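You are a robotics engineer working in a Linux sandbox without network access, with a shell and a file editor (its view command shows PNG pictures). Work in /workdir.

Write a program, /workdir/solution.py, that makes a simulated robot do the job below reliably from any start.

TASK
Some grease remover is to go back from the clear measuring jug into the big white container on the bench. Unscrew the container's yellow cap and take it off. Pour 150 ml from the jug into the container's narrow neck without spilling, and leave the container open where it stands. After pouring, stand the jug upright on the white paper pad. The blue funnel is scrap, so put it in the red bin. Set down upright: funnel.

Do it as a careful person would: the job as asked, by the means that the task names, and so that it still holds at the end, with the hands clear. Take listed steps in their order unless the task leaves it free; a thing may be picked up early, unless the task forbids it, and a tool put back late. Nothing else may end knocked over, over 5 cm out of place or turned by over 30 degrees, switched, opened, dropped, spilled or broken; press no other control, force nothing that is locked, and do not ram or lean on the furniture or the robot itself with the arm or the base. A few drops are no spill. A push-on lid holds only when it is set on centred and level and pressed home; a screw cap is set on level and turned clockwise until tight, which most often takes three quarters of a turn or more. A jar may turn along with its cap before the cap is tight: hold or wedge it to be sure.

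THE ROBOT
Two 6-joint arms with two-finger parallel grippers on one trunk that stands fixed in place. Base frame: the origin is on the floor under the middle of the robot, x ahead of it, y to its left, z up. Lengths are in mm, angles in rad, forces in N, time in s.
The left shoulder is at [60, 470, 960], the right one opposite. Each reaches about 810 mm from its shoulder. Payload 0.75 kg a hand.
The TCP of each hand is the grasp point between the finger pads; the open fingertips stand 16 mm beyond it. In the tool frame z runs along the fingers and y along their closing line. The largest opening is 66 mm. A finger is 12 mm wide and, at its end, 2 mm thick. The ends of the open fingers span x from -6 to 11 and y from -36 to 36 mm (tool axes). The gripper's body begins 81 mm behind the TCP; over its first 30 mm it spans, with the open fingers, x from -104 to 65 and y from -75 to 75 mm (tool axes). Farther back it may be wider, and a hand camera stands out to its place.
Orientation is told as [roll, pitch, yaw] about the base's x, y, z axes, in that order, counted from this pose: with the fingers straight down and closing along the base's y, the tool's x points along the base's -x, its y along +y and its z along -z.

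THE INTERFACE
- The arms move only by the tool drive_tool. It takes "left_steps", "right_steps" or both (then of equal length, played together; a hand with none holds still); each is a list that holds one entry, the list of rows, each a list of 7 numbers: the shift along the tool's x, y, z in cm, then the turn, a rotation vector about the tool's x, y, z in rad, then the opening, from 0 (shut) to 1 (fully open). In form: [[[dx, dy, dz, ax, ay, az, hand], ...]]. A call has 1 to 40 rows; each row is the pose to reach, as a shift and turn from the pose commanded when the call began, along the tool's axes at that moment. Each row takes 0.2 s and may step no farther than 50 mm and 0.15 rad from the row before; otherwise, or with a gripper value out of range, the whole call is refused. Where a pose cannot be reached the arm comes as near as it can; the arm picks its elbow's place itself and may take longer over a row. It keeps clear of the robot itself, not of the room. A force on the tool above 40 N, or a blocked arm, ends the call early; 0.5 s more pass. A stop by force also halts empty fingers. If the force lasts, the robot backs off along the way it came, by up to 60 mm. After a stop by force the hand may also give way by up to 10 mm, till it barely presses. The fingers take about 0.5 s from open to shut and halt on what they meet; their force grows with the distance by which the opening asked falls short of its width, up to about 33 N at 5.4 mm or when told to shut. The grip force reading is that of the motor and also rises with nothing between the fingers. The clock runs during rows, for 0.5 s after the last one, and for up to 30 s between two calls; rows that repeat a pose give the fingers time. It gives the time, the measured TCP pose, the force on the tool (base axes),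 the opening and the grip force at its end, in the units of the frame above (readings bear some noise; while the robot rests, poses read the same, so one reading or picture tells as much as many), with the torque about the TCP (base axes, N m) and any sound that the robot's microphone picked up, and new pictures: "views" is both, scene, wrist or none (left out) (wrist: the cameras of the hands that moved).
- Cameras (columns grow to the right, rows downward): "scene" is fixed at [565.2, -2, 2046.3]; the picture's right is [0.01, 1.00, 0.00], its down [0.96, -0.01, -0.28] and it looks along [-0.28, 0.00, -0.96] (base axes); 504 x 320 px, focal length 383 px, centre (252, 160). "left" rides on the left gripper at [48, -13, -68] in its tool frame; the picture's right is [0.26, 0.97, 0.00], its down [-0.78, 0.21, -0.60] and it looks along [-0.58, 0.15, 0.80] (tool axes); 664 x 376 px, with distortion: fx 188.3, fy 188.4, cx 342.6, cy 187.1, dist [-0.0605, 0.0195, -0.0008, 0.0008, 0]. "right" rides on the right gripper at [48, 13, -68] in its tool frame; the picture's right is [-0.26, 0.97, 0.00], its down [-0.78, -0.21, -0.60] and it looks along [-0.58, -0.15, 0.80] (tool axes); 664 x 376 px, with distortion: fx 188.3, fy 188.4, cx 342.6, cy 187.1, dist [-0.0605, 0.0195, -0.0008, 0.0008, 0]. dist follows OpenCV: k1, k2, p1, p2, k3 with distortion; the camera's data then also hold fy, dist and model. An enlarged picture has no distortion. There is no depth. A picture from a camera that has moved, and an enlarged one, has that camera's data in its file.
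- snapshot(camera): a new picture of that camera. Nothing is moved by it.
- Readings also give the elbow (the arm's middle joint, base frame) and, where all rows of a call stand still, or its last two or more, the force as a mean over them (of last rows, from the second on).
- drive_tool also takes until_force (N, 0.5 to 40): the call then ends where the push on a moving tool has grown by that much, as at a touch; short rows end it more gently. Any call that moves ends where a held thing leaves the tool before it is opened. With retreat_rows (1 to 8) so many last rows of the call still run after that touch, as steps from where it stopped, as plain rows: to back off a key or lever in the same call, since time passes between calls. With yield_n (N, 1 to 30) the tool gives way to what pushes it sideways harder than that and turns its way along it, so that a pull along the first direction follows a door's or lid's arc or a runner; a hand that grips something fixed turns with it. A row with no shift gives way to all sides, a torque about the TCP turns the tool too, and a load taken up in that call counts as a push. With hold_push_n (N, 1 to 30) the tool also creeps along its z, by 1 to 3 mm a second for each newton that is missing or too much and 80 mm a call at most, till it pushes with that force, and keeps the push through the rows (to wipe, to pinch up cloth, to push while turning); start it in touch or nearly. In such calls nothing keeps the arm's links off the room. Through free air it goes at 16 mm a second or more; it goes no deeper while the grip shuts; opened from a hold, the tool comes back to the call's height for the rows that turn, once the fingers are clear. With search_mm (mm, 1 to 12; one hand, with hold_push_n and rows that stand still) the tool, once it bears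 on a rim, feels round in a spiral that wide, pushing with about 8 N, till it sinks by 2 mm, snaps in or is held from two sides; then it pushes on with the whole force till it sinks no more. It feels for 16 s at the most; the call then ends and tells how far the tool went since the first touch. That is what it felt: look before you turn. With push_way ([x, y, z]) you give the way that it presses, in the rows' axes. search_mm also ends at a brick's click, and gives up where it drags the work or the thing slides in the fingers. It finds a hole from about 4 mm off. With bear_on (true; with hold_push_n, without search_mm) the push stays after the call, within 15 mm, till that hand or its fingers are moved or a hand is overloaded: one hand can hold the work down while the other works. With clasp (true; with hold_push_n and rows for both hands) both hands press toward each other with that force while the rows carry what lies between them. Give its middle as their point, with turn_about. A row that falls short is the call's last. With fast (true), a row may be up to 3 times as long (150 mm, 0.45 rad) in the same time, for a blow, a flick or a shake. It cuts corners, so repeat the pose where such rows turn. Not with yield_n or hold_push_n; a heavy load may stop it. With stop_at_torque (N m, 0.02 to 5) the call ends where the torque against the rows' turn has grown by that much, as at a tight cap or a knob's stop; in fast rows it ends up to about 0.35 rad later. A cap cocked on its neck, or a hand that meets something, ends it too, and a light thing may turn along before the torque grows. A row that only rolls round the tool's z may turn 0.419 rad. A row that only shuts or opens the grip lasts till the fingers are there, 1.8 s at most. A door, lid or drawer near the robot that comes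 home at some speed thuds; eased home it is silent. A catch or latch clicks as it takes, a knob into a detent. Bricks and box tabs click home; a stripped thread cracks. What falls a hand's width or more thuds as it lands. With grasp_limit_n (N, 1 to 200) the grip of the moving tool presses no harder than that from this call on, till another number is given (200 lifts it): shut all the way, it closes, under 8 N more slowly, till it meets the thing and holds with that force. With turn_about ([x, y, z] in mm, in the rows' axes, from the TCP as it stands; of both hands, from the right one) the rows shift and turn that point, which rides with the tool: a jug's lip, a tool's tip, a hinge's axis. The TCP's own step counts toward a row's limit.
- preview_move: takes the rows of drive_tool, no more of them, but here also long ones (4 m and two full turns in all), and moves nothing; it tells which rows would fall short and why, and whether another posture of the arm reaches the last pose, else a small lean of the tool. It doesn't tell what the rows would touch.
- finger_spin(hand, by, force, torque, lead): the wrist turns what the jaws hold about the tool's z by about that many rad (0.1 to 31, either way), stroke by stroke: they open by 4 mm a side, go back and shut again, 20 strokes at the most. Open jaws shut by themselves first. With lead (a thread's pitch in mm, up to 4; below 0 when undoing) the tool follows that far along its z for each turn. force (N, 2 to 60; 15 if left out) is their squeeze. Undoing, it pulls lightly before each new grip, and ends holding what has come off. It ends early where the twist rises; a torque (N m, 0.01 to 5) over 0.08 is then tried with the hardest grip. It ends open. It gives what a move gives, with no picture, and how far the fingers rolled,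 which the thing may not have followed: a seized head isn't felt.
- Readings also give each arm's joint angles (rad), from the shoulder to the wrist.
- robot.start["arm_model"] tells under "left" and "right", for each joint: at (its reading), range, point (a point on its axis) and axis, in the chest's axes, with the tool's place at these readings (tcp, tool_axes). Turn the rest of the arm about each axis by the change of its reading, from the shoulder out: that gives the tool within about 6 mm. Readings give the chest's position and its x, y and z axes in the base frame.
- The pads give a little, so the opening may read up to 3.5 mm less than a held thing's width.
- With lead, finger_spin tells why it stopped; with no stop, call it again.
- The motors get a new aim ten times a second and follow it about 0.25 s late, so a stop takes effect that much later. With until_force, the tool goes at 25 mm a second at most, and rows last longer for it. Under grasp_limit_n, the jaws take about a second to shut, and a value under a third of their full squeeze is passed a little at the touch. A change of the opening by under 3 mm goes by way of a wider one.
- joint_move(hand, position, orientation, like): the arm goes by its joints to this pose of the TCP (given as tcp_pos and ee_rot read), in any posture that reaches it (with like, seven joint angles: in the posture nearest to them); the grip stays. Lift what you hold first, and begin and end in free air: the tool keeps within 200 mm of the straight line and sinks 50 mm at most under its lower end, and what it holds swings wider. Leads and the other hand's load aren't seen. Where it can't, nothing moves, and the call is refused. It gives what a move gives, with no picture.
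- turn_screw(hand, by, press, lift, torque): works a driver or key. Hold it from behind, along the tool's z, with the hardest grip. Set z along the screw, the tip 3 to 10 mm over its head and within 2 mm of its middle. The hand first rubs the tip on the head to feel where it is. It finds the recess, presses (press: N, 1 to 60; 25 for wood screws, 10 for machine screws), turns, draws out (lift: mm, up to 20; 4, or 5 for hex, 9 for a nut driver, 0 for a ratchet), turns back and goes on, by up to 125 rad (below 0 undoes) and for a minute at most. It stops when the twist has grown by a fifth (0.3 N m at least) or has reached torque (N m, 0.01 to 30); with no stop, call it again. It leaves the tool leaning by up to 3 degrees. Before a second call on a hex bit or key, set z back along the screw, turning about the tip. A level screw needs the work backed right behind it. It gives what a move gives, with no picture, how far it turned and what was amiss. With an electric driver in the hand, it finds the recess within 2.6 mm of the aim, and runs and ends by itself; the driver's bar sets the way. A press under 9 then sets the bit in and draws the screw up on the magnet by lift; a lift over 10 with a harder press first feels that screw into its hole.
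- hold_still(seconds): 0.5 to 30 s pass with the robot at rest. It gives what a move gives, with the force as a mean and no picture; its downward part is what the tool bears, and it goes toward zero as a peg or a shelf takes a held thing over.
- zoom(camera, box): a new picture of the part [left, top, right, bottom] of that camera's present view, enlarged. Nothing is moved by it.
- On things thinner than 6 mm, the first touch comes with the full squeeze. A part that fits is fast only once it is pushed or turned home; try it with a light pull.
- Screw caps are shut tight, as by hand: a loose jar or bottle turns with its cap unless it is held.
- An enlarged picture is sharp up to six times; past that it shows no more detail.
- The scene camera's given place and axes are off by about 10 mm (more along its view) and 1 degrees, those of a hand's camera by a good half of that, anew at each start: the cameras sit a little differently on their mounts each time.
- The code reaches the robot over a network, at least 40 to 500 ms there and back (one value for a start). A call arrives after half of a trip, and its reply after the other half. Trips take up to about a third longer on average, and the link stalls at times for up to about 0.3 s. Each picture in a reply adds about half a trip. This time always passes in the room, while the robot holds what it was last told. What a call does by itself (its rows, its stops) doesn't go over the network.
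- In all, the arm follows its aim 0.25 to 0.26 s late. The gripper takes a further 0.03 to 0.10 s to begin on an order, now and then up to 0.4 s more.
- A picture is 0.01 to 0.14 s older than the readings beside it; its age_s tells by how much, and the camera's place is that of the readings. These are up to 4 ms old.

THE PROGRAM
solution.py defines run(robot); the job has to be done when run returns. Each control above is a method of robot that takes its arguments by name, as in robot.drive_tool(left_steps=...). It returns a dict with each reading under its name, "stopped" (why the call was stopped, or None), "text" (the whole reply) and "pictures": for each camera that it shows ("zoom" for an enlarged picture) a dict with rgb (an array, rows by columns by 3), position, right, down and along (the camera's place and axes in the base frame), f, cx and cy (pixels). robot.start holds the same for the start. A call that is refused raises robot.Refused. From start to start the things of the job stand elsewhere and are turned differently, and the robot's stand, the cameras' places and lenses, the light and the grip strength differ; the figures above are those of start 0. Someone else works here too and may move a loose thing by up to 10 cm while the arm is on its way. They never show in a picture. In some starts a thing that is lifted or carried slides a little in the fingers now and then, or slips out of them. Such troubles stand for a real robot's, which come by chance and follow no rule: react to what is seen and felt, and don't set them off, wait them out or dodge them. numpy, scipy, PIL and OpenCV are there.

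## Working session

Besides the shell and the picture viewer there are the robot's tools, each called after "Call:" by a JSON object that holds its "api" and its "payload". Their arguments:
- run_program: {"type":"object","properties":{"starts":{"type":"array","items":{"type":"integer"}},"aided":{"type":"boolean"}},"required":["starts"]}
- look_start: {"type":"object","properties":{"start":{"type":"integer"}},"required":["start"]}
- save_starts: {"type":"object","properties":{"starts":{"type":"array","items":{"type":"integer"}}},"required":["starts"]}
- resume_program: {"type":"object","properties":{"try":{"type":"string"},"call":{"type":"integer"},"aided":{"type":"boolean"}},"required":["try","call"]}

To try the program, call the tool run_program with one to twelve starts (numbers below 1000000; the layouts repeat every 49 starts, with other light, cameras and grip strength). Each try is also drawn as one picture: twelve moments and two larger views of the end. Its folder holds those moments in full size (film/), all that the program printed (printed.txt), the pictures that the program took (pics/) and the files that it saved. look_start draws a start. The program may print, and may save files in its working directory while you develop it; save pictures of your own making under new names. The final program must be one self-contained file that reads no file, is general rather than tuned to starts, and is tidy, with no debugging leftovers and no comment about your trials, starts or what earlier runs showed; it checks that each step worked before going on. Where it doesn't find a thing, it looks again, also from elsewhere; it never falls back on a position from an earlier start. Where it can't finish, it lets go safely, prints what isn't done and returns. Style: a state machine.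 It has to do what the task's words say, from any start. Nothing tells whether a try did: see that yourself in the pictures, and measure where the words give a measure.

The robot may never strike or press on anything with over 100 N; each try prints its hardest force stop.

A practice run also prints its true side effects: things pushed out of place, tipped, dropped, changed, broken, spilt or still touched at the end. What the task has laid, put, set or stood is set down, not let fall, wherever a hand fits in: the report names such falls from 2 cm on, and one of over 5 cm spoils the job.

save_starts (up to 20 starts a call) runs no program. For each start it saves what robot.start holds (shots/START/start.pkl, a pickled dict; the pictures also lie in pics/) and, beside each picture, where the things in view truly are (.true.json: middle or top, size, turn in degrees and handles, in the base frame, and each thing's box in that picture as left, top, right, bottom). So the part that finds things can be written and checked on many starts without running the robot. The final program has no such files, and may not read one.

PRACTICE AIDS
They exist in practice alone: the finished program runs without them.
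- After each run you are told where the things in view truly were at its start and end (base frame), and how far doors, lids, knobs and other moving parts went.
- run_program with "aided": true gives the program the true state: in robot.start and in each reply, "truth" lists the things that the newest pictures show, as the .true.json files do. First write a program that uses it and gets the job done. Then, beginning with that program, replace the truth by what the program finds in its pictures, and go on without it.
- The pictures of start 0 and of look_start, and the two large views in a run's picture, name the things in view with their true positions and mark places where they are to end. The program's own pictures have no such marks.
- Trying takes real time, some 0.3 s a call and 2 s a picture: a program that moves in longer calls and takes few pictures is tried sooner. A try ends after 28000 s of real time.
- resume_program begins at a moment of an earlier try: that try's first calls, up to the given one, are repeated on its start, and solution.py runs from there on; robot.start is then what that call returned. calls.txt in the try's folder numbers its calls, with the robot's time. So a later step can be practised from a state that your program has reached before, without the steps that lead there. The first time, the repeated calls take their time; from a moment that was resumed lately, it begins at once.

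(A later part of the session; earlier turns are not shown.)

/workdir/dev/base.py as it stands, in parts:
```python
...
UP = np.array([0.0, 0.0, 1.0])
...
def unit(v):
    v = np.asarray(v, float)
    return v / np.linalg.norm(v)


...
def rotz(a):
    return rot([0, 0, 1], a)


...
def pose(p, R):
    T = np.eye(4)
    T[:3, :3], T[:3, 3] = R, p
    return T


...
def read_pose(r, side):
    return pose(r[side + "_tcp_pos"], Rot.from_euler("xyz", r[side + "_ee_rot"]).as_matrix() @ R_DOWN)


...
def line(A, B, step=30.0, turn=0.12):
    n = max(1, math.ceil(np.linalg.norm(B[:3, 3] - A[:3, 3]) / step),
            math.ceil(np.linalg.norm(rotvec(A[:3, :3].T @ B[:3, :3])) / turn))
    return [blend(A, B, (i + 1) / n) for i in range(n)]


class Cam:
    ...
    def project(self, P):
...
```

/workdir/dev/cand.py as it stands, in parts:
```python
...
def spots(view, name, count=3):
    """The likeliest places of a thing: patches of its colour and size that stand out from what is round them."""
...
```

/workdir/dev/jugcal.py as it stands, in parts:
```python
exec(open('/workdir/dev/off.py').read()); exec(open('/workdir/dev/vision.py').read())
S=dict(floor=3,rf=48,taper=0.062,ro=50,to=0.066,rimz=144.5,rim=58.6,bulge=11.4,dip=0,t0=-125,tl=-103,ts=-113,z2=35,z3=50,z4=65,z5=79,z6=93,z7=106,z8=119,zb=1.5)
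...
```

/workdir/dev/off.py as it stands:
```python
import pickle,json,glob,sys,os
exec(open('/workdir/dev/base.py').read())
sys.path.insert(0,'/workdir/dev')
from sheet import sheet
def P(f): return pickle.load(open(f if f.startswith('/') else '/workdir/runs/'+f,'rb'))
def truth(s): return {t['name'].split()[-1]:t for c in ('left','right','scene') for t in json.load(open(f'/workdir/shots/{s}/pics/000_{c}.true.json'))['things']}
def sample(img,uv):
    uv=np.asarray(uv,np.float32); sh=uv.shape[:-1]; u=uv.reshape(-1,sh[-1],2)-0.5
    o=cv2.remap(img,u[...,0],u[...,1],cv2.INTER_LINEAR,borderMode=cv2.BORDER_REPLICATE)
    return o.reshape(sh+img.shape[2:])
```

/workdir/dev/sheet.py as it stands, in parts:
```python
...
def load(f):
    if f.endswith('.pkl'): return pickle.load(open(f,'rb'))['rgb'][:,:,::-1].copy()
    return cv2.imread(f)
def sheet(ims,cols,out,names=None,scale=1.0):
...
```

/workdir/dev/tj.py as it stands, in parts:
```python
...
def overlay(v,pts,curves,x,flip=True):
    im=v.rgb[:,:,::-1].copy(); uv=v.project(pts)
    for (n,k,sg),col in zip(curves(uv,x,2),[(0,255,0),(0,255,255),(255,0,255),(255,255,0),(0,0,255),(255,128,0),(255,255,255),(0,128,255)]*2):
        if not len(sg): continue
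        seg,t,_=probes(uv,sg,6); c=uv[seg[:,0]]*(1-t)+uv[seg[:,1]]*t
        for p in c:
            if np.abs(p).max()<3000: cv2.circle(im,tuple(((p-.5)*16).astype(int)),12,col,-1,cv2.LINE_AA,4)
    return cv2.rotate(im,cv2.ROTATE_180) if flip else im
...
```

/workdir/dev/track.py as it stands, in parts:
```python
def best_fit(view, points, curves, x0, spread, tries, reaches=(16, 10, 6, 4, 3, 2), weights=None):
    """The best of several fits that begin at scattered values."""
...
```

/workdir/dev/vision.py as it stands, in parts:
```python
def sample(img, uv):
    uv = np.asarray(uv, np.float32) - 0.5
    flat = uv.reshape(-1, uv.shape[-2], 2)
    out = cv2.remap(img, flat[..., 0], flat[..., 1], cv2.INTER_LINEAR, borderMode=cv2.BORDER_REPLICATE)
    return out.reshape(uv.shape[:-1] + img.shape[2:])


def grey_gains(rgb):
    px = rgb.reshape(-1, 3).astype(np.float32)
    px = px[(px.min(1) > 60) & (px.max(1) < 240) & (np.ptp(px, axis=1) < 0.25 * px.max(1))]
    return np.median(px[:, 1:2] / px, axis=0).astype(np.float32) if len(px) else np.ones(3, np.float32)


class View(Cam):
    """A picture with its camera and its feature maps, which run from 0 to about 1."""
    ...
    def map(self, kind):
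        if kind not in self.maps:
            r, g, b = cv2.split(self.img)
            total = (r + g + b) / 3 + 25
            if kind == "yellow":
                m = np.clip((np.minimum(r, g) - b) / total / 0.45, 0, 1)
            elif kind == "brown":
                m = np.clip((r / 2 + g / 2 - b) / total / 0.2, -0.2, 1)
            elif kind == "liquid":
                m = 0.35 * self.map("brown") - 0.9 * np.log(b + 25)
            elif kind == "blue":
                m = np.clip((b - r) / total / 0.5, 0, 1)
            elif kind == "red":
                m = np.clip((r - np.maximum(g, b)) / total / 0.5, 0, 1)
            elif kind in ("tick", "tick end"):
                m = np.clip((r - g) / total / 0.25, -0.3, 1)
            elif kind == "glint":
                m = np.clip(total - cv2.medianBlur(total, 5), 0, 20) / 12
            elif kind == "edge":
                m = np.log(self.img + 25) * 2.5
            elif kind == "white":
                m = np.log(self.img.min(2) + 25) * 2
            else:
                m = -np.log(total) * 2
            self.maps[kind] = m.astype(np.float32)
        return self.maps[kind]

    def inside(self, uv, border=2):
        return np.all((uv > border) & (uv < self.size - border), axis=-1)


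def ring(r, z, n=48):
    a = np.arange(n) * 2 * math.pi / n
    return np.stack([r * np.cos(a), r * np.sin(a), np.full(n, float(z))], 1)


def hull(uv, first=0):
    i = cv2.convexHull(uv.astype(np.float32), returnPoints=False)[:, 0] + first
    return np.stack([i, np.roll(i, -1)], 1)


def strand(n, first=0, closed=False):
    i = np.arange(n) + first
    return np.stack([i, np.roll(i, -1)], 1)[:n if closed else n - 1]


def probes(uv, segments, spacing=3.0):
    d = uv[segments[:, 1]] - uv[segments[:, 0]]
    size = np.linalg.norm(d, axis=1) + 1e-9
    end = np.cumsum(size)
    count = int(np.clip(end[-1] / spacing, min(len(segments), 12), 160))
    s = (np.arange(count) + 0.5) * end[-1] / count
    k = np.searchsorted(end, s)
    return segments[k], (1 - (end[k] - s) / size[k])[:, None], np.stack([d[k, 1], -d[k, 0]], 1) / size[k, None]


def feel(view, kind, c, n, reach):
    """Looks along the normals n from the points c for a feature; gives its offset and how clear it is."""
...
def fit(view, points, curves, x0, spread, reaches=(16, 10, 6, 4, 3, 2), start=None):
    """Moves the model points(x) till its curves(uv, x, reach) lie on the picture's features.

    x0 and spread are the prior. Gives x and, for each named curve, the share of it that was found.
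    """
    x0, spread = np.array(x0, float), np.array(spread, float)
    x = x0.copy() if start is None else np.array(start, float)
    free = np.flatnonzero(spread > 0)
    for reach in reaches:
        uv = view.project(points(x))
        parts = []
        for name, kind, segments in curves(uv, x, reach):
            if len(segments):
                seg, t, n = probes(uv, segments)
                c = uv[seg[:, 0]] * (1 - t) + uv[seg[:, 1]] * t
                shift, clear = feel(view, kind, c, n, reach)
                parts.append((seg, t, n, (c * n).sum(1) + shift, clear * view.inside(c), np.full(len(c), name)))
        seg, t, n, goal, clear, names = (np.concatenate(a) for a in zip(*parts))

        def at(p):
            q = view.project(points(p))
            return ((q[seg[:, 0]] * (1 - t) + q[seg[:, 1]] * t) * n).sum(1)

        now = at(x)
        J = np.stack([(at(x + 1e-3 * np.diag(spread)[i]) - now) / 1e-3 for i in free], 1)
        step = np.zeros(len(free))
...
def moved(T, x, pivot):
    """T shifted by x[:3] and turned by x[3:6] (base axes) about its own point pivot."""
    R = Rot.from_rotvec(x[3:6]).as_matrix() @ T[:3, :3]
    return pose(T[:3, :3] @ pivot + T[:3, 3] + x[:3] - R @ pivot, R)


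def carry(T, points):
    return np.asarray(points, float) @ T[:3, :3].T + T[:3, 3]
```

View /workdir/pics/sheet.png

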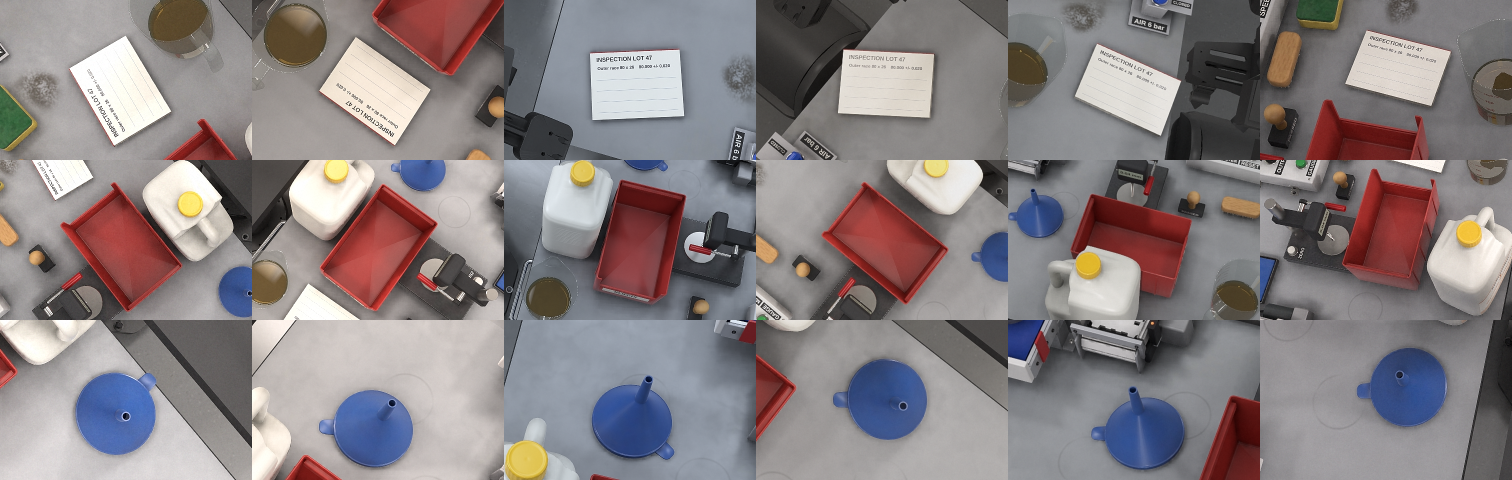

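View /workdir/pics/sheet2.png

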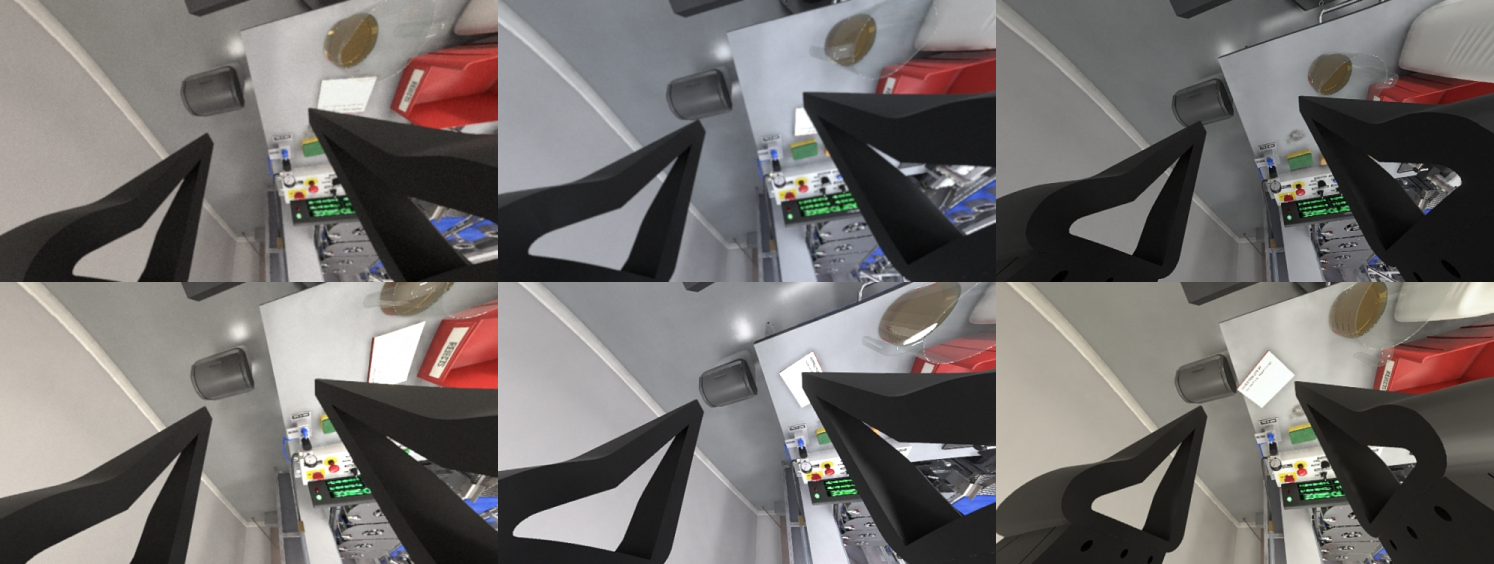

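```bash
cd /workdir; cat > dev/tf.py <<'E'
__name__='x'; exec(open('/workdir/dev/tj.py').read())
ims=[]
for s in range(12):
    S=pickle.load(open(f'/workdir/shots/{s}/start.pkl','rb'))
    for side in ('right',):
        d=S['pictures'][side]; c=Cam(d); T=read_pose(S,side); Ti=np.linalg.inv(T)
        p=carry(Ti,c.p); R=Ti[:3,:3]@c.R
        print(s,side,p.round(1),R[:,2].round(3),R[:,0].round(3),c.f,c.c)
        # rectify on the tool plane z=16
        x,y=np.meshgrid(np.arange(-25,45,.25),np.arange(-60,60,.25),indexing='ij')
        uv=c.project(carry(T,np.stack([x,y,np.full(x.shape,16.)],-1)))
        im=sample(d['rgb'],uv)[:,:,::-1].copy()
        for X,Y in ((-6,33),(11,33),(-6,-33),(11,-33),(0,0)): cv2.circle(im,(int((Y+60)*4),int((X+25)*4)),2,(0,255,0),-1)
        ims.append(im)
sheet(ims,4,'/workdir/pics/sheet.png',None,0.7)
E
python3 dev/tf.py
```

```text
0 right [ 47.3  12.5 -67.4] [-0.577 -0.153  0.802] [-0.257  0.966 -0.001] [188.3 188.4] [342.6 187.1]
1 right [ 47.6  12.7 -67.3] [-0.577 -0.153  0.803] [-0.256  0.967  0.   ] [188.3 188.4] [342.6 187.1]
2 right [ 47.6  12.4 -67.1] [-0.577 -0.154  0.802] [-0.257  0.966  0.   ] [188.3 188.4] [342.6 187.1]
3 right [ 47.5  12.4 -67.4] [-0.577 -0.152  0.802] [-0.256  0.967 -0.002] [188.3 188.4] [342.6 187.1]
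4 right [ 47.6  12.2 -67.4] [-0.577 -0.151  0.803] [-0.256  0.967 -0.002] [188.3 188.4] [342.6 187.1]
5 right [ 47.7  12.8 -67.5] [-0.576 -0.153  0.803] [-0.258  0.966 -0.   ] [188.3 188.4] [342.6 187.1]
6 right [ 47.1  12.8 -67.2] [-0.578 -0.153  0.802] [-0.256  0.967  0.   ] [188.3 188.4] [342.6 187.1]
7 right [ 47.5  12.4 -67.3] [-0.577 -0.152  0.802] [-0.256  0.967 -0.   ] [188.3 188.4] [342.6 187.1]
8 right [ 47.8  12.9 -67.5] [-0.575 -0.152  0.804] [-0.255  0.967  0.   ] [188.3 188.4] [342.6 187.1]
9 right [ 47.8  12.6 -67.1] [-0.576 -0.152  0.803] [-0.257  0.967 -0.001] [188.3 188.4] [342.6 187.1]
10 right [ 47.2  12.3 -67.4] [-0.577 -0.152  0.803] [-0.255  0.967 -0.   ] [188.3 188.4] [342.6 187.1]
11 right [ 46.8  12.5 -66.2] [-0.576 -0.154  0.803] [-0.257  0.966  0.001] [188.3 188.4] [342.6 187.1]
```

View /workdir/pics/sheet.png

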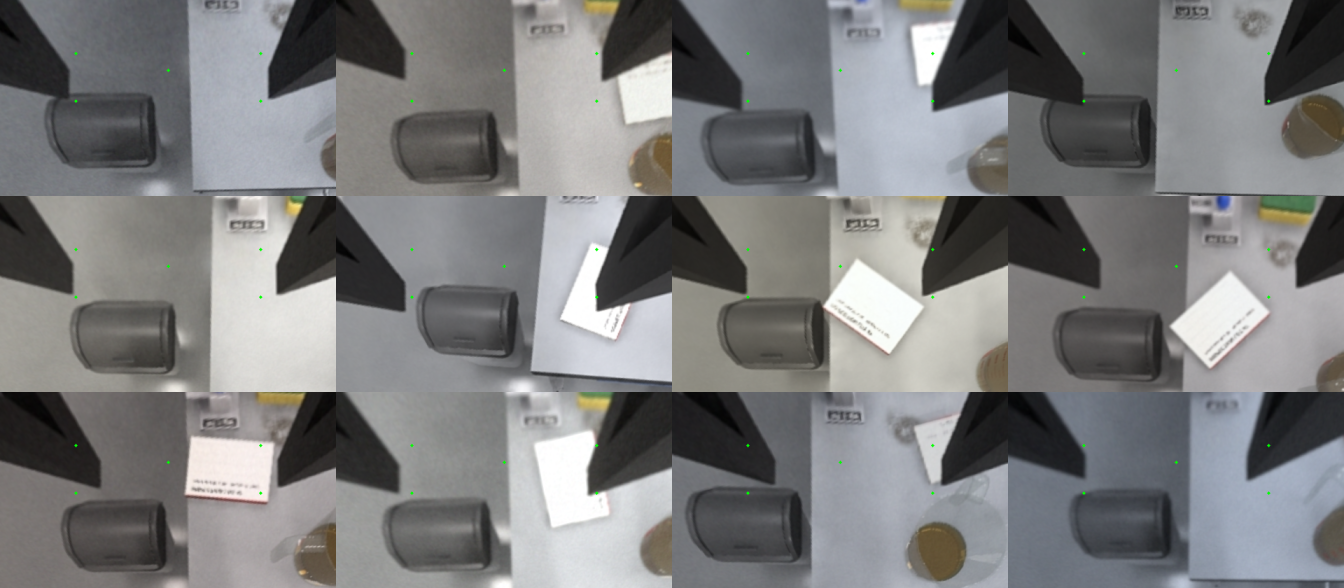

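```bash
cd /workdir; cat > dev/tf2.py <<'E'
__name__='x'; exec(open('/workdir/dev/tj.py').read())
def fingers(g):
    # g: lo0,hi0,t0, lo1,hi1,t1
    P=[]
    for s in (1,-1):
        for z,lo,hi,t in ((16,g[0],g[1],g[2]),(-20,g[3],g[4],g[5])):
            P+= [[x,s*(33+y),z] for x in (lo,hi) for y in (0,t)]
    return np.array(P,float)
def curves(uv,x,reach):
    out=[]
    for k in (0,8):
        h=hull(uv[k:k+8],k); out.append((str(k),'dark',h[(h<k+4).any(1)]))
    return out
g=np.array([-6,11,2,-20,23,16.])
V=[]
for s in range(39):
    S=pickle.load(open(f'/workdir/shots/{s}/start.pkl','rb'))
    for side in ('right','left'):
        d=S['pictures'][side]; V.append((View(d,grey_gains(d['rgb'])),read_pose(S,side)))
for it in range(4):
    X=[];Q=[]
    for v,T in V:
        x,q=best_fit(v,lambda x:carry(T,fingers(g+x[3:])+x[:3]),curves,np.zeros(9),np.array([5,5,5]+[0]*6),3,(24,16,10,6))
        x,q=fit(v,lambda x:carry(T,fingers(g+x[3:])+x[:3]),curves,np.zeros(9),np.array([5,5,5]+[1]*6),(6,4,3,2),x)
        X.append(x);Q.append(list(q.values()))
    X=np.array(X);Q=np.array(Q); m=np.median(X,0); g+=m[3:]; print(g.round(2),X[::2,:3].mean(0).round(2),X[1::2,:3].mean(0).round(2),X.std(0).round(2),Q.mean(0).round(2),Q.min(0).round(2))
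X=[];Q=[];ims=[]
for v,T in V:
    pts=lambda x:carry(T,fingers(g)+x[:3])
    x,q=best_fit(v,pts,curves,np.zeros(3),np.array([5,5,5]),3,(24,16,10,6,4,3,2)); X.append(x);Q.append(list(q.values())); ims.append(overlay(v,pts(x),curves,x,False)[100:330,170:560])
X=np.array(X);Q=np.array(Q); print(X.mean(0),X.std(0),np.abs(X).max(0),np.sort(Q.mean(1)).round(2))
sheet([ims[i] for i in np.argsort(Q.mean(1))[[0,1,2,3,4,40]]],3,'/workdir/pics/sheet.png')
E
python3 dev/tf2.py
```

```text
[ -6.19  11.87   2.   -19.39  21.54  15.73] [-0.74  0.62 -4.25] [-0.99  0.03 -3.01] [3.67 2.8  5.53 1.03 0.8  0.38 1.14 0.93 0.51] [0.31 0.29] [0.1  0.08]
[ -6.22  12.56   1.94 -19.18  20.61  15.55] [-0.92  0.66 -3.64] [-1.2  -0.03 -3.7 ] [3.42 2.89 4.43 1.03 0.49 0.45 1.13 0.47 0.58] [0.45 0.39] [0.1  0.07]
[ -6.21  12.49   1.7  -18.92  20.27  15.55] [-0.6   1.17 -4.32] [-1.21 -0.16 -4.34] [3.29 3.34 4.53 1.02 0.41 0.41 1.15 0.46 0.64] [0.47 0.43] [0.14 0.08]
[ -6.21  12.38   1.54 -18.76  20.13  15.57] [-0.72  1.04 -4.2 ] [-1.09 -0.38 -4.08] [3.58 3.31 4.28 0.93 0.43 0.36 1.08 0.44 0.65] [0.48 0.44] [0.08 0.07]
[ 1.23635622  0.36852052 -4.07842401] [3.10489976 2.76361028 5.64637729] [ 6.99762269  6.03732051 16.22756679] [0.12 0.14 0.14 0.14 0.14 0.14 0.14 0.15 0.15 0.15 0.15 0.16 0.16 0.17 0.17 0.18 0.18 0.18 0.18 0.2  0.21 0.23 0.24 0.25 0.25 0.26 0.28 0.28 0.28 0.29 0.29 0.29 0.3  0.32 0.32 0.32 0.34 0.37 0.38
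 0.4  0.4  0.4  0.41 0.41 0.42 0.42 0.42 0.43 0.44 0.44 0.44 0.45 0.46 0.47 0.47 0.47 0.47 0.47 0.48 0.48 0.48 0.48 0.48 0.48 0.49 0.49 0.49 0.49 0.51 0.51 0.52 0.52 0.53 0.53 0.53 0.54 0.54 0.55]
```

View /workdir/pics/sheet.png

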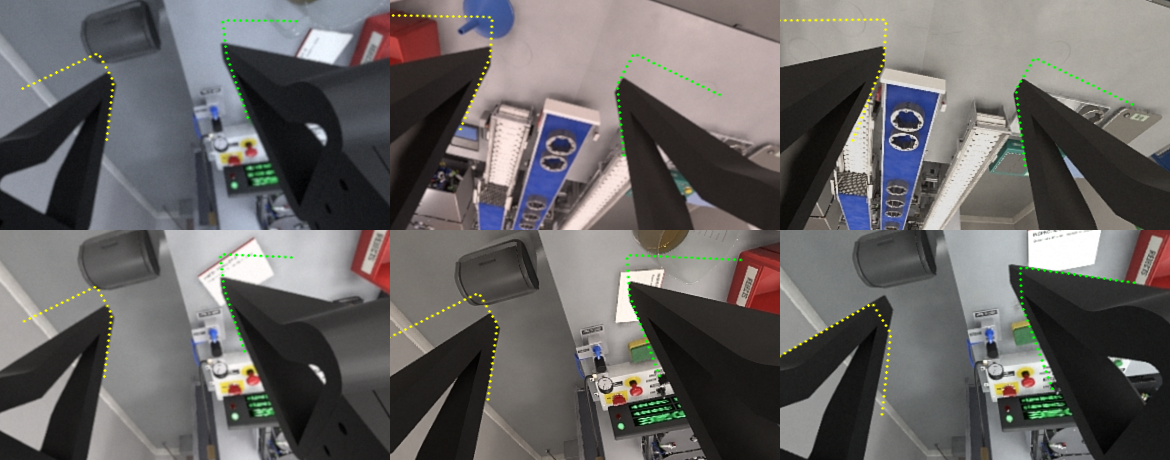

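```bash
cd /workdir; sed -i 's/^g=np.array.*/g=np.array([-4,6,2,-17,19,16.])/; s/for it in range(4)/for it in range(6)/; s/\[5,5,5\]+\[1\]\*6/[5,5,5]+[2]*6/' dev/tf2.py; python3 dev/tf2.py
```

```text
[ -5.56   7.27   1.52 -12.91  15.54  15.83] [ 2.85  1.08 -3.  ] [ 1.81 -0.24 -3.93] [3.62 3.42 5.28 1.9  1.18 1.39 1.54 1.73 1.92] [0.56 0.6 ] [0.05 0.11]
[ -3.9    6.36   0.82 -11.65  14.05  15.66] [ 3.76  1.85 -2.74] [ 2.71 -0.43 -3.41] [3.66 3.83 6.11 1.2  0.93 1.53 1.06 1.05 3.09] [0.72 0.69] [0.03 0.02]
[ -3.28   6.33   1.   -11.21  13.54  15.62] [ 3.14  2.33 -0.85] [ 2.8  -0.6  -2.48] [3.87 4.01 7.06 1.18 1.11 1.9  1.06 0.96 3.71] [0.75 0.73] [0.06 0.01]
[ -3.1    6.29   1.05 -11.1   13.66  15.69] [ 3.25  2.05 -0.84] [ 2.55 -0.46 -1.31] [3.53 3.91 6.39 0.91 0.89 1.68 1.1  1.12 3.4 ] [0.74 0.73] [0.06 0.  ]
[ -2.99   6.33   1.03 -10.91  13.87  15.63] [ 3.53  1.85 -1.13] [ 2.69 -0.43 -2.07] [3.72 3.86 5.89 0.84 0.72 1.76 1.08 1.08 3.36] [0.73 0.75] [0.02 0.26]
[ -2.88   6.47   1.08 -10.69  13.96  15.73] [ 3.35  1.89 -0.85] [ 2.5  -0.36 -1.92] [3.81 3.88 5.88 0.77 0.71 1.61 1.14 1.07 3.73] [0.75 0.74] [0.11 0.19]
[ 2.69217147  0.71611629 -0.70943194] [3.80112601 3.95340325 5.9328938 ] [10.54851822  8.46757812 18.1987334 ] [0.21 0.21 0.28 0.37 0.45 0.46 0.48 0.49 0.53 0.54 0.55 0.56 0.56 0.57 0.58 0.59 0.59 0.59 0.6  0.6  0.61 0.62 0.62 0.62 0.62 0.62 0.62 0.63 0.63 0.64 0.64 0.64 0.64 0.64 0.64 0.65 0.65 0.65 0.65
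 0.66 0.67 0.67 0.67 0.67 0.68 0.68 0.69 0.69 0.69 0.69 0.69 0.69 0.7  0.7  0.7  0.7  0.7  0.7  0.71 0.71 0.72 0.72 0.73 0.73 0.74 0.74 0.74 0.76 0.76 0.76 0.77 0.77 0.77 0.78 0.78 0.78 0.79 0.83]
```

View /workdir/pics/sheet.png

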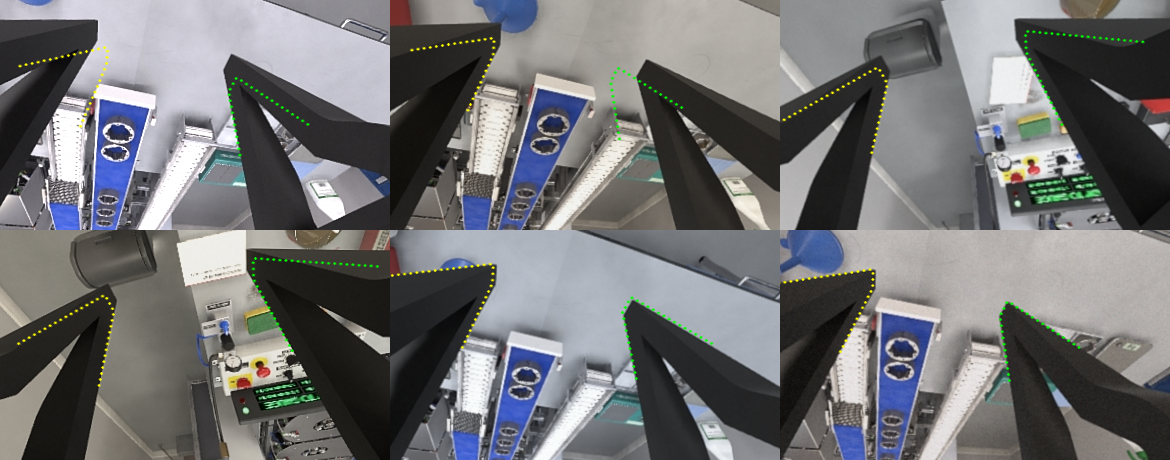

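```bash
cd /workdir; cat > dev/tf2.py <<'E'
__name__='x'; exec(open('/workdir/dev/tj.py').read())
def fingers(g):
    P=[]
    for s in (1,-1):
        for z,lo,hi,t in ((16,g[0],g[1],g[2]),(-20,g[3],g[4],g[5])):
            P+= [[x,s*(33+y),z] for x in (lo,hi) for y in (0,t)]
    return np.array(P,float)
def curves(uv,x,reach):
    out=[]
    for k in (0,8):
        h=hull(uv[k:k+8],k); out.append((str(k),'dark',h[(h<k+4).any(1)]))
    return out
g=np.array([-3,6.4,1,-11,14,15.7])
V=[]
for s in range(39):
    S=pickle.load(open(f'/workdir/shots/{s}/start.pkl','rb'))
    for side in ('right','left'):
        d=S['pictures'][side]; V.append((View(d,grey_gains(d['rgb'])),read_pose(S,side)))
from scipy.optimize import least_squares
pv=np.array([48,0,-68.])
def pts(x,T,g): return carry(T@moved(np.eye(4),x,pv),fingers(g))
sp=np.array([6,6,6,.01,.01,.01])
for it in range(3):
    X=[];Q=[]
    for v,T in V:
        x,q=best_fit(v,lambda x:pts(x,T,g+x[6:]),curves,np.zeros(12),np.array([8,8,8]+[0]*9),12,(24,16,10,6,4,3))
        x,q=fit(v,lambda x:pts(x,T,g+x[6:]),curves,np.zeros(12),np.array([*sp]+[2]*6),(6,4,3,2),x)
        X.append(x);Q.append(list(q.values()))
    X=np.array(X);Q=np.array(Q); m=np.median(X,0); g+=m[6:]; g[[0,1,3,4]]+=m[0]; print(g.round(2),X[::2,:3].mean(0).round(2),X[1::2,:3].mean(0).round(2),X.std(0).round(2),Q.mean(0).round(2),Q.min(0).round(2))
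X=[];Q=[];ims=[]
for v,T in V:
    x,q=best_fit(v,lambda x:pts(x,T,g),curves,np.zeros(6),sp,12,(24,16,10,6,4,3,2)); X.append(x);Q.append(list(q.values())); ims.append(overlay(v,pts(x,T,g),curves,x,False)[100:330,170:560])
X=np.array(X);Q=np.array(Q); print(X.mean(0),X.std(0),np.abs(X).max(0),np.sort(Q.mean(1)).round(2))
sheet([ims[i] for i in np.argsort(Q.mean(1))[[0,1,2,3,4,40]]],3,'/workdir/pics/sheet.png')
E
time python3 dev/tf2.py
```

```text
[-0.25  9.41  1.48 -6.81 17.71 13.76] [3.08 3.69 0.97] [ 3.04 -2.23 -0.9 ] [3.81 4.54 5.89 0.02 0.   0.01 0.4  0.3  0.69 0.52 0.31 0.99] [0.9  0.89] [0.65 0.49]
[-0.41  9.24  1.6  -6.86 18.03 12.31] [-0.17  3.65  1.03] [-0.17 -2.48 -0.75] [3.82 4.4  5.92 0.02 0.   0.01 0.34 0.27 0.66 0.4  0.26 0.81] [0.91 0.91] [0.56 0.7 ]
[-0.49  9.13  1.59 -6.97 18.25 11.21] [-0.04  3.58  0.88] [-0.11 -2.39 -0.65] [3.77 4.38 5.75 0.02 0.   0.01 0.39 0.29 0.77 0.49 0.25 0.7 ] [0.91 0.92] [0.6  0.57]
[-0.00515694  0.5258601   0.30106294 -0.00193155 -0.00177921 -0.00061729] [3.56272425 4.3375031  5.63328516 0.02532931 0.010533   0.01073606] [ 9.34500675  9.41481846 18.00635775  0.04758065  0.03609335  0.02685946] [0.77 0.77 0.78 0.79 0.84 0.85 0.85 0.87 0.87 0.87 0.87 0.88 0.88 0.88 0.88 0.88 0.88 0.88 0.89 0.89 0.89 0.89 0.89 0.89 0.9  0.9  0.9  0.9  0.9  0.9  0.9  0.9  0.9  0.9  0.91 0.91 0.91 0.91 0.91
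 0.91 0.91 0.91 0.92 0.92 0.92 0.92 0.92 0.92 0.92 0.92 0.92 0.93 0.93 0.93 0.93 0.94 0.94 0.94 0.94 0.94 0.95 0.95 0.96 0.96 0.96 0.96 0.96 0.96 0.96 0.97 0.97 0.97 0.97 0.97 0.97 0.98 0.99 0.99]
real	0m40.086s
user	0m39.746s
sys	0m0.410s
```

View /workdir/pics/sheet.png

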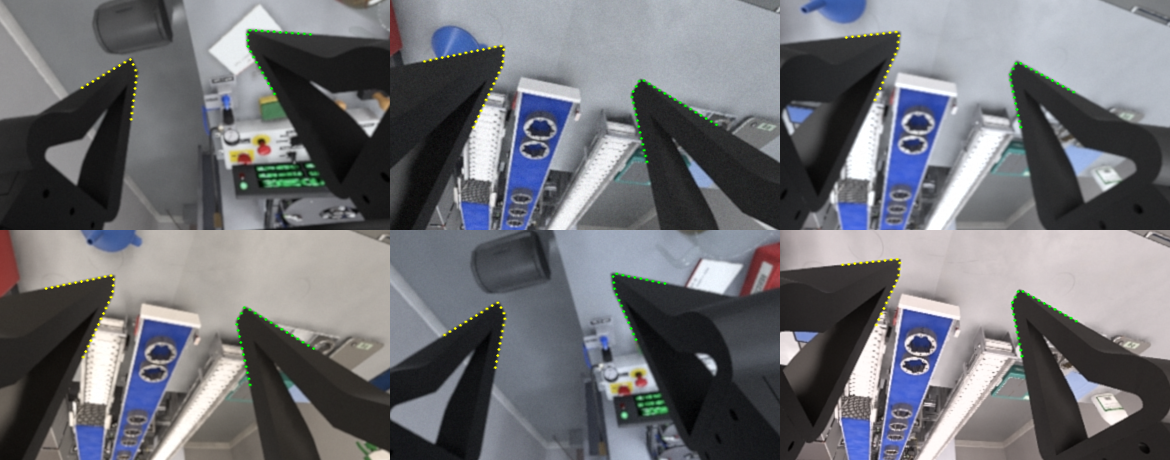

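```bash
cd /workdir; cat > dev/tf3.py <<'E'
src=open('/workdir/dev/tf2.py').read().split('for it in range(3)')[0]; exec(src)
g=np.array([-0.49,9.13,1.59,-6.97,18.25,11.21])
F0=fingers(g)[:8]
def model(F): return np.vstack([F,F*[1,-1,1]])
pv=np.array([48,0,-68.])
X=[best_fit(v,lambda x:pts(x,T,g),curves,np.zeros(6),sp,12,(24,16,10,6,4,3,2))[0] for v,T in V]
F=F0.copy(); sp=np.array([4,4,5,.007,.007,.007])
for it in range(5):
    H=np.eye(24)/3**2; b=-(F-F0).ravel()/3**2; S=[]; rr=[]
    for k,(v,T) in enumerate(V):
        P=lambda x,F: v.project(carry(T@moved(np.eye(4),x,pv),model(F)))
        uv=P(X[k],F); sg=np.vstack([c[2] for c in curves(uv,0,2)]); seg,t,n=probes(uv,sg)
        at=lambda x,F:(lambda q:((q[seg[:,0]]*(1-t)+q[seg[:,1]]*t)*n).sum(1))(P(x,F))
        c=uv[seg[:,0]]*(1-t)+uv[seg[:,1]]*t; e,cl=feel(v,'dark',c,n,3); w=cl/(1+(e/.7)**2)/0.5**2*.3; rr.append(np.median(np.abs(e)))
        a0=at(X[k],F); A=np.stack([(at(X[k]+1e-4*d,F)-a0)/1e-4 for d in np.eye(6)],1); B=np.stack([(at(X[k],F+1e-3*d.reshape(8,3))-a0)/1e-3 for d in np.eye(24)],1)
        Haa=A.T@(A*w[:,None])+np.diag(1/sp**2); Hab=A.T@(B*w[:,None]); ba=A.T@(w*e)-X[k]/sp**2; Hi=np.linalg.inv(Haa)
        H+=B.T@(B*w[:,None])-Hab.T@Hi@Hab; b+=B.T@(w*e)-Hab.T@Hi@ba; S.append((Hi,Hab,ba))
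    d=np.linalg.solve(H,b); F=F+d.reshape(8,3)
    X=[x+Hi@(ba-Hab@d) for x,(Hi,Hab,ba) in zip(X,S)]; A=np.array(X)
    print(np.mean(rr).round(3),A[::2].mean(0).round(3),A[1::2].mean(0).round(3),A.std(0).round(3))
print(F.round(1).tolist())
E
time python3 dev/tf3.py
```

```text
0.088 [ 0.058  1.715  0.361 -0.     0.001 -0.002] [ 0.178 -0.417 -1.473 -0.001 -0.001  0.002] [3.869 3.778 5.518 0.004 0.005 0.006]
0.134 [ 0.077  1.809  0.369 -0.     0.001 -0.002] [ 0.187 -0.536 -1.47  -0.001 -0.001  0.002] [3.843 3.772 5.489 0.004 0.005 0.006]
0.079 [ 0.078  1.801  0.365 -0.001  0.001 -0.002] [ 0.183 -0.535 -1.466 -0.001 -0.001  0.002] [3.841 3.765 5.493 0.004 0.005 0.006]
0.076 [ 0.077  1.799  0.358 -0.001  0.001 -0.002] [ 0.184 -0.534 -1.469 -0.001 -0.001  0.002] [3.843 3.763 5.493 0.004 0.005 0.006]
0.077 [ 0.078  1.797  0.357 -0.001  0.001 -0.002] [ 0.184 -0.537 -1.468 -0.001 -0.001  0.002] [3.841 3.764 5.495 0.004 0.005 0.006]
[[2.5, 30.9, 11.2], [-0.5, 34.6, 16.0], [11.4, 30.9, 11.4], [11.2, 32.9, 11.3], [-8.6, 33.8, -20.0], [-7.0, 44.2, -20.0], [18.2, 33.0, -20.0], [18.0, 46.6, -21.0]]
real	0m15.960s
user	0m15.649s
sys	0m0.364s
```

```bash
cd /workdir; cat > dev/things.py <<'E'


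def box(xs, ys, zs):
    return np.array([[x, y, z] for z in zs for x in xs for y in ys], float)


def rounded(half_x, half_y, r, z, front=np.inf):
    """A rectangle with round corners, cut off at x = front."""
    a = (np.arange(4)[:, None] + np.linspace(0, 1, 6)) * math.pi / 2
    signs = np.array([[1, 1], [-1, 1], [-1, -1], [1, -1]])[:, None]
    xy = (np.stack([np.cos(a), np.sin(a)], -1) * r + signs * [half_x - r, half_y - r]).reshape(-1, 2)
    return np.column_stack([np.minimum(xy[:, 0], front), xy[:, 1], np.full(24, float(z))])


def ball(centre, r):
    e = np.vstack([ring(math.cos(a), math.sin(a), 12) for a in (-0.9, -0.45, 0, 0.45, 0.9)] + [UP, -UP])
    return e * r + centre


class Shape:
    """Convex parts and lines in a thing's own frame, whose origin lies on the bench under its axis.

    Each entry is (name, feature, points, form, weight). The forms are "solid" (an outline that other solid
    parts may hide), "clear" (an outline that nothing hides), "loop" and "line".
    """

    def __init__(self, *parts):
        self.parts = parts
        self.points = np.vstack([part[2] for part in parts])
        self.first = np.cumsum([0] + [len(part[2]) for part in parts])
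        self.weights = {part[0]: part[4] for part in parts}

    def curves(self, uv, x, reach):
        lines = [hull(uv[k:k + len(points)], k) if form in ("solid", "clear") else strand(len(points), k, form == "loop")
                 for (_, _, points, form, _), k in zip(self.parts, self.first)]
        solids = [s for s, part in zip(lines, self.parts) if part[3] == "solid"]
        return [(name, kind, s, [uv[o[:, 0]] for o in solids if o is not s] if form == "solid" else [])
                for s, (name, kind, _, form, _) in zip(lines, self.parts)]

    def score(self, found):
        return sum(found.get(name, 0) * w for name, w in self.weights.items()) / sum(self.weights.values())


CAP = np.vstack([ring(24, 264), ring(24, 284), ring(22.5, 286)])
BODY = (("body", "edge", np.vstack([rounded(92.5, 64, 35, 8), rounded(92.5, 64, 35, 125)]), "solid", 1),
        ("body", "edge", np.vstack([rounded(92.5, 64, 35, 125, 38), rounded(92.5, 64, 35, 205, 38), rounded(82, 54, 30, 230, 38)]), "solid", 1),
        ("step", "faint", np.array([[38, -62, 215], [38, -45, 233], [38, 45, 233], [38, 62, 215.0]]), "line", 0.5),
        ("handle", "faint", np.vstack([ball([77, 0, 150], 10.5), ball([77, 0, 215], 10.5)]), "clear", 0.5),
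        ("arm", "faint", np.vstack([ball([45, 0, 232], 10.5), ball([68, 0, 228], 10.5)]), "clear", 0.5))
E
python3 - <<'E'
__name__='x'; exec(open('/workdir/dev/tj.py').read()); exec(open('/workdir/dev/things.py').read())
L=json.load(open('/workdir/dev/layouts.json')); ims=[]
for s in (1,14,28,3,5,27):
    d=P(f'006_start{s}/s_con.pkl'); S=pickle.load(open(f'/workdir/shots/{s}/start.pkl','rb')); v=View(d,grey_gains(S['pictures']['scene']['rgb']))
    cx,cy,yaw=L[str(s)]['container']
    T=pose([cx,cy,800],rotz(math.radians(yaw)))
    x,q=fit(v,lambda x:carry(T,CAP)+x,lambda uv,x,r:[('cap','yellow',hull(uv))],[0,0,0],[30,30,15],(50,30,16,10,6,4,3,2)); print(x.round(1),q)
    sh=Shape(*BODY); uv=v.project(carry(T,sh.points)+x); im=v.rgb[:,:,::-1].copy()
    for n,k,sg,_ in sh.curves(uv,0,2):
        for a,b in sg: cv2.line(im,tuple((uv[a]*16-8).astype(int)),tuple((uv[b]*16-8).astype(int)),(0,160,0),1,cv2.LINE_AA,4)
    ims.append(im)
sheet(ims,3,'/workdir/pics/sheet.png')
ims=[P(f)['rgb'][:,:,::-1] for f in glob.glob('/workdir/runs/004_start0/*.pkl')]
print(glob.glob('/workdir/runs/00[4-9]_start[02]/*.pkl'),glob.glob('/workdir/runs/011*/*.pkl'))
E
```

```text
[  9.1   6.9 -10.8] {'cap': 0.8142856955528259}
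[ -2.2   4.8 -33.8] {'cap': 0.9154929518699646}
[-11.4 -12.1  -0. ] {'cap': 0.0416666679084301}
[0. 0. 0.] {'cap': 0.0}
[ 17.8   4.9 -15.8] {'cap': 0.875}
[-3.7  5.  -0.3] {'cap': 0.014356043189764023}
['/workdir/runs/006_start2/s_con.pkl', '/workdir/runs/006_start2/s_jug.pkl', '/workdir/runs/006_start2/s_fun.pkl', '/workdir/runs/006_start2/s_pad.pkl', '/workdir/runs/006_start2/s_bin.pkl', '/workdir/runs/007_start2/cap0.pkl', '/workdir/runs/007_start2/cap2.pkl', '/workdir/runs/007_start2/cap1.pkl', '/workdir/runs/007_start2/cap3.pkl', '/workdir/runs/008_start2/h0.pkl', '/workdir/runs/008_start2/cap0.pkl', '/workdir/runs/008_start2/cap2.pkl', '/workdir/runs/008_start2/cap1.pkl', '/workdir/runs/008_start2/h2.pkl', '/workdir/runs/008_start2/cap4.pkl', '/workdir/runs/008_start2/cap6.pkl', '/workdir/runs/008_start2/cap3.pkl', '/workdir/runs/008_start2/cap5.pkl', '/workdir/runs/008_start2/h1.pkl', '/workdir/runs/004_start0/s_con.pkl', '/workdir/runs/004_start0/s_jug.pkl', '/workdir/runs/004_start0/r_full1.pkl', '/workdir/runs/004_start0/s_fun.pkl', '/workdir/runs/004_start0/l_z0.pkl', '/workdir/runs/004_start0/r_jug1.pkl', '/workdir/runs/004_start0/r_jug0.pkl', '/workdir/runs/004_start0/l_full1.pkl', '/workdir/runs/004_start0/l_full0.pkl', '/workdir/runs/004_start0/l_z1.pkl', '/workdir/runs/004_start0/s_bin.pkl', '/workdir/runs/004_start0/r_full0.pkl'] ['/workdir/runs/011_start2/liq0f.pkl', '/workdir/runs/011_start2/s_pre.pkl', '/workdir/runs/011_start2/s_neck.pkl', '/workdir/runs/011_start2/liq0.pkl', '/workdir/runs/011_start2/liq1f.pkl', '/workdir/runs/011_start2/liq1.pkl', '/workdir/runs/011_start2/pre.pkl']
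```

View /workdir/pics/sheet.png

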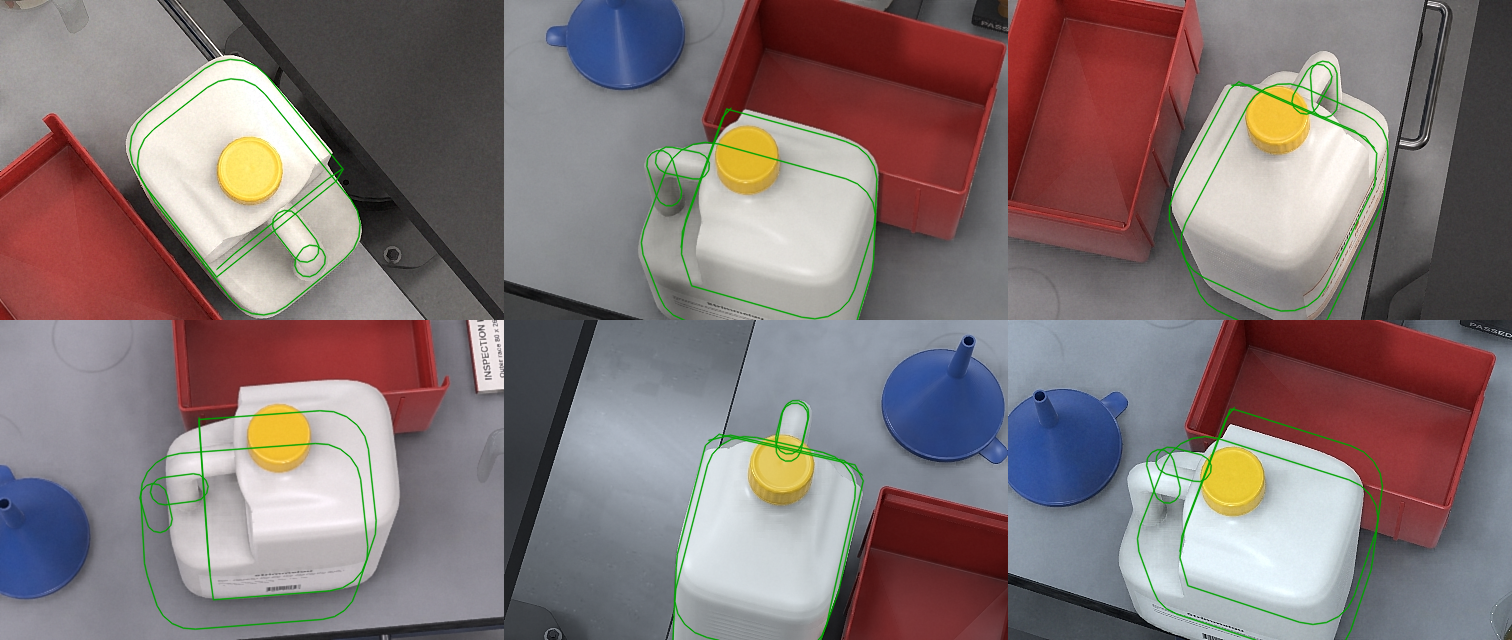

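```bash
cd /workdir; python3 - <<'E'
s=open('dev/vision.py').read()
s=s.replace('''            elif kind == "edge":
                m = np.log(self.img + 25) * 2.5
''','''            elif kind in ("edge", "faint"):
                m = np.log(self.img + 25) * (2.5 if kind == "edge" else 5.0)
''')
s=s.replace('''    if kind == "edge":
        resp''','''    if kind in ("edge", "faint"):
        resp''')
s=s.replace('''        for name, kind, segments in curves(uv, x, reach):
            if len(segments):
                seg, t, n = probes(uv, segments)
                c = uv[seg[:, 0]] * (1 - t) + uv[seg[:, 1]] * t
                shift, clear = feel(view, kind, c, n, reach)
                parts.append((seg, t, n, (c * n).sum(1) + shift, clear * view.inside(c), np.full(len(c), name)))
''','''        for name, kind, segments, *covers in curves(uv, reach):
            if len(segments):
                seg, t, n = probes(uv, segments)
                c = uv[seg[:, 0]] * (1 - t) + uv[seg[:, 1]] * t
                shift, clear = feel(view, kind, c, n, reach)
                shown = ~np.any([within(c, cover) for cover in covers] + [np.zeros(len(c), bool)], axis=0)
                parts.append([a[shown] for a in (seg, t, n, (c * n).sum(1) + shift, clear * view.inside(c), np.full(len(c), name))])
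''')
s=s.replace('curves(uv, x, reach) lie','curves(uv, reach) lie')
s=s.replace('''def probes(''','''def within(c, outline):
    d = np.roll(outline, -1, axis=0) - outline
    n = np.stack([d[:, 1], -d[:, 0]], 1) / (np.linalg.norm(d, axis=1)[:, None] + 1e-9)
    return (c @ n.T - (outline * n).sum(1)).max(1) < -0.7


def probes(''')
open('dev/vision.py','w').write(s)
for f in ('track','things'):
    s=open(f'dev/{f}.py').read().replace('uv, x, reach','uv, reach').replace('(name, kind, s, [uv[o[:, 0]] for o in solids if o is not s] if form == "solid" else [])','(name, kind, s, *(uv[o[:, 0]] for o in solids if o is not s and form == "solid"))'); open(f'dev/{f}.py','w').write(s)
s=open('dev/tj.py').read()
s=s.replace("for (n,k,sg),col in zip(curves(uv,x,2)","for (n,k,sg,*cov),col in zip(curves(uv,2)").replace("        for p in c:","        for o in cov: c=c[~within(c,o)]\n        for p in c:")
open('dev/tj.py','w').write(s)
E
cat > dev/tcon.py <<'E'
__name__='x'; exec(open('/workdir/dev/tj.py').read()); exec(open('/workdir/dev/things.py').read()); exec(open('/workdir/dev/cand.py').read())
L=json.load(open('/workdir/dev/layouts.json')); ims=[]
def body(g):
    hx,hy,r,z0,z1,z2,f,z3,ins,zh,xa,za=g
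    return Shape(("cap","yellow",CAP,"solid",1),("body", "edge", np.vstack([rounded(hx,hy,r, z0), rounded(hx,hy,r, z1)]), "solid", 1),
        ("body", "edge", np.vstack([rounded(hx,hy,r, z1, f), rounded(hx,hy,r, z2, f), rounded(hx-ins,hy-ins,r-5, z3, f)]), "solid", 1),
        ("step", "faint", np.array([[f, -hy+2, z2+5], [f+1, -40, z3], [f+8, -20, z3+3],[f+8,20,z3+3], [f+1, 40, z3], [f, hy-2, z2+5]]), "line", 0.5),
        ("handle", "faint", np.vstack([ball([77, 0, 150], 10.5), ball([77, 0, zh], 10.5)]), "clear", 0.5),
        ("arm", "faint", np.vstack([ball([45, 0, za+2], 10.5), ball([xa, 0, za], 10.5)]), "clear", 0.5))
g=np.array([92.5,64,35,12,125,205,30,230,10,215,68,228.])
V=[]
for s in (0,1,2,3,4,5,6,8,10,14,19,27,28):
    d=P(f'00{6 if s else 4}_start{s}/s_con.pkl'); S=pickle.load(open(f'/workdir/shots/{s}/start.pkl','rb')); v=View(d,grey_gains(S['pictures']['scene']['rgb']))
    cx,cy,yaw=L[str(s)]['container']; p=spots(v,'container',1)[0]; V.append((v,p,math.radians(yaw)))
for it in range(4):
    X=[];Q=[];ims=[]
    for v,p,yaw in V:
        sh=body(g); ray=unit(p-v.p)
        pts=lambda x: carry(pose([p[0]+x[0],p[1]+x[1],800]+ray*x[2],rotz(x[3])),body(g+x[4:]).points)
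        x,q=fit(v,pts,sh.curves,[0,0,0,yaw]+[0]*12,[6,6,20,.05]+[0]*12,(10,6,4))
        x,q=fit(v,pts,sh.curves,[0,0,0,yaw]+[0]*12,[6,6,20,.05]+[1,1]+[6]*10,(6,4,3,2),x); x[3]-=yaw; X.append(x); Q.append(list(q.values())); x=x.copy(); x[3]+=yaw
        ims.append(overlay(v,pts(x),sh.curves,x,False))
    X=np.array(X); g+=np.mean(X[:,4:],0)*1.3; print(g.round(1),X[:,2].round(),np.degrees(X[:,3]).round(1),list(q),np.mean(Q,0).round(2))
sheet([ims[i] for i in (1,9,12,3,5,4)],3,'/workdir/pics/sheet.png')
E
python3 dev/tcon.py
```

```text
Traceback (most recent call last):
  File "/workdir/dev/tcon.py", line 23, in <module>
    X=np.array(X); g+=np.mean(X[:,4:],0)*1.3; print(g.round(1),X[:,2].round(),np.degrees(X[:,3]).round(1),list(q),np.mean(Q,0).round(2))
                                                                                                                  ~~~~~~~^^^^^
ValueError: setting an array element with a sequence. The requested array has an inhomogeneous shape after 1 dimensions. The detected shape was (13,) + inhomogeneous part.
```

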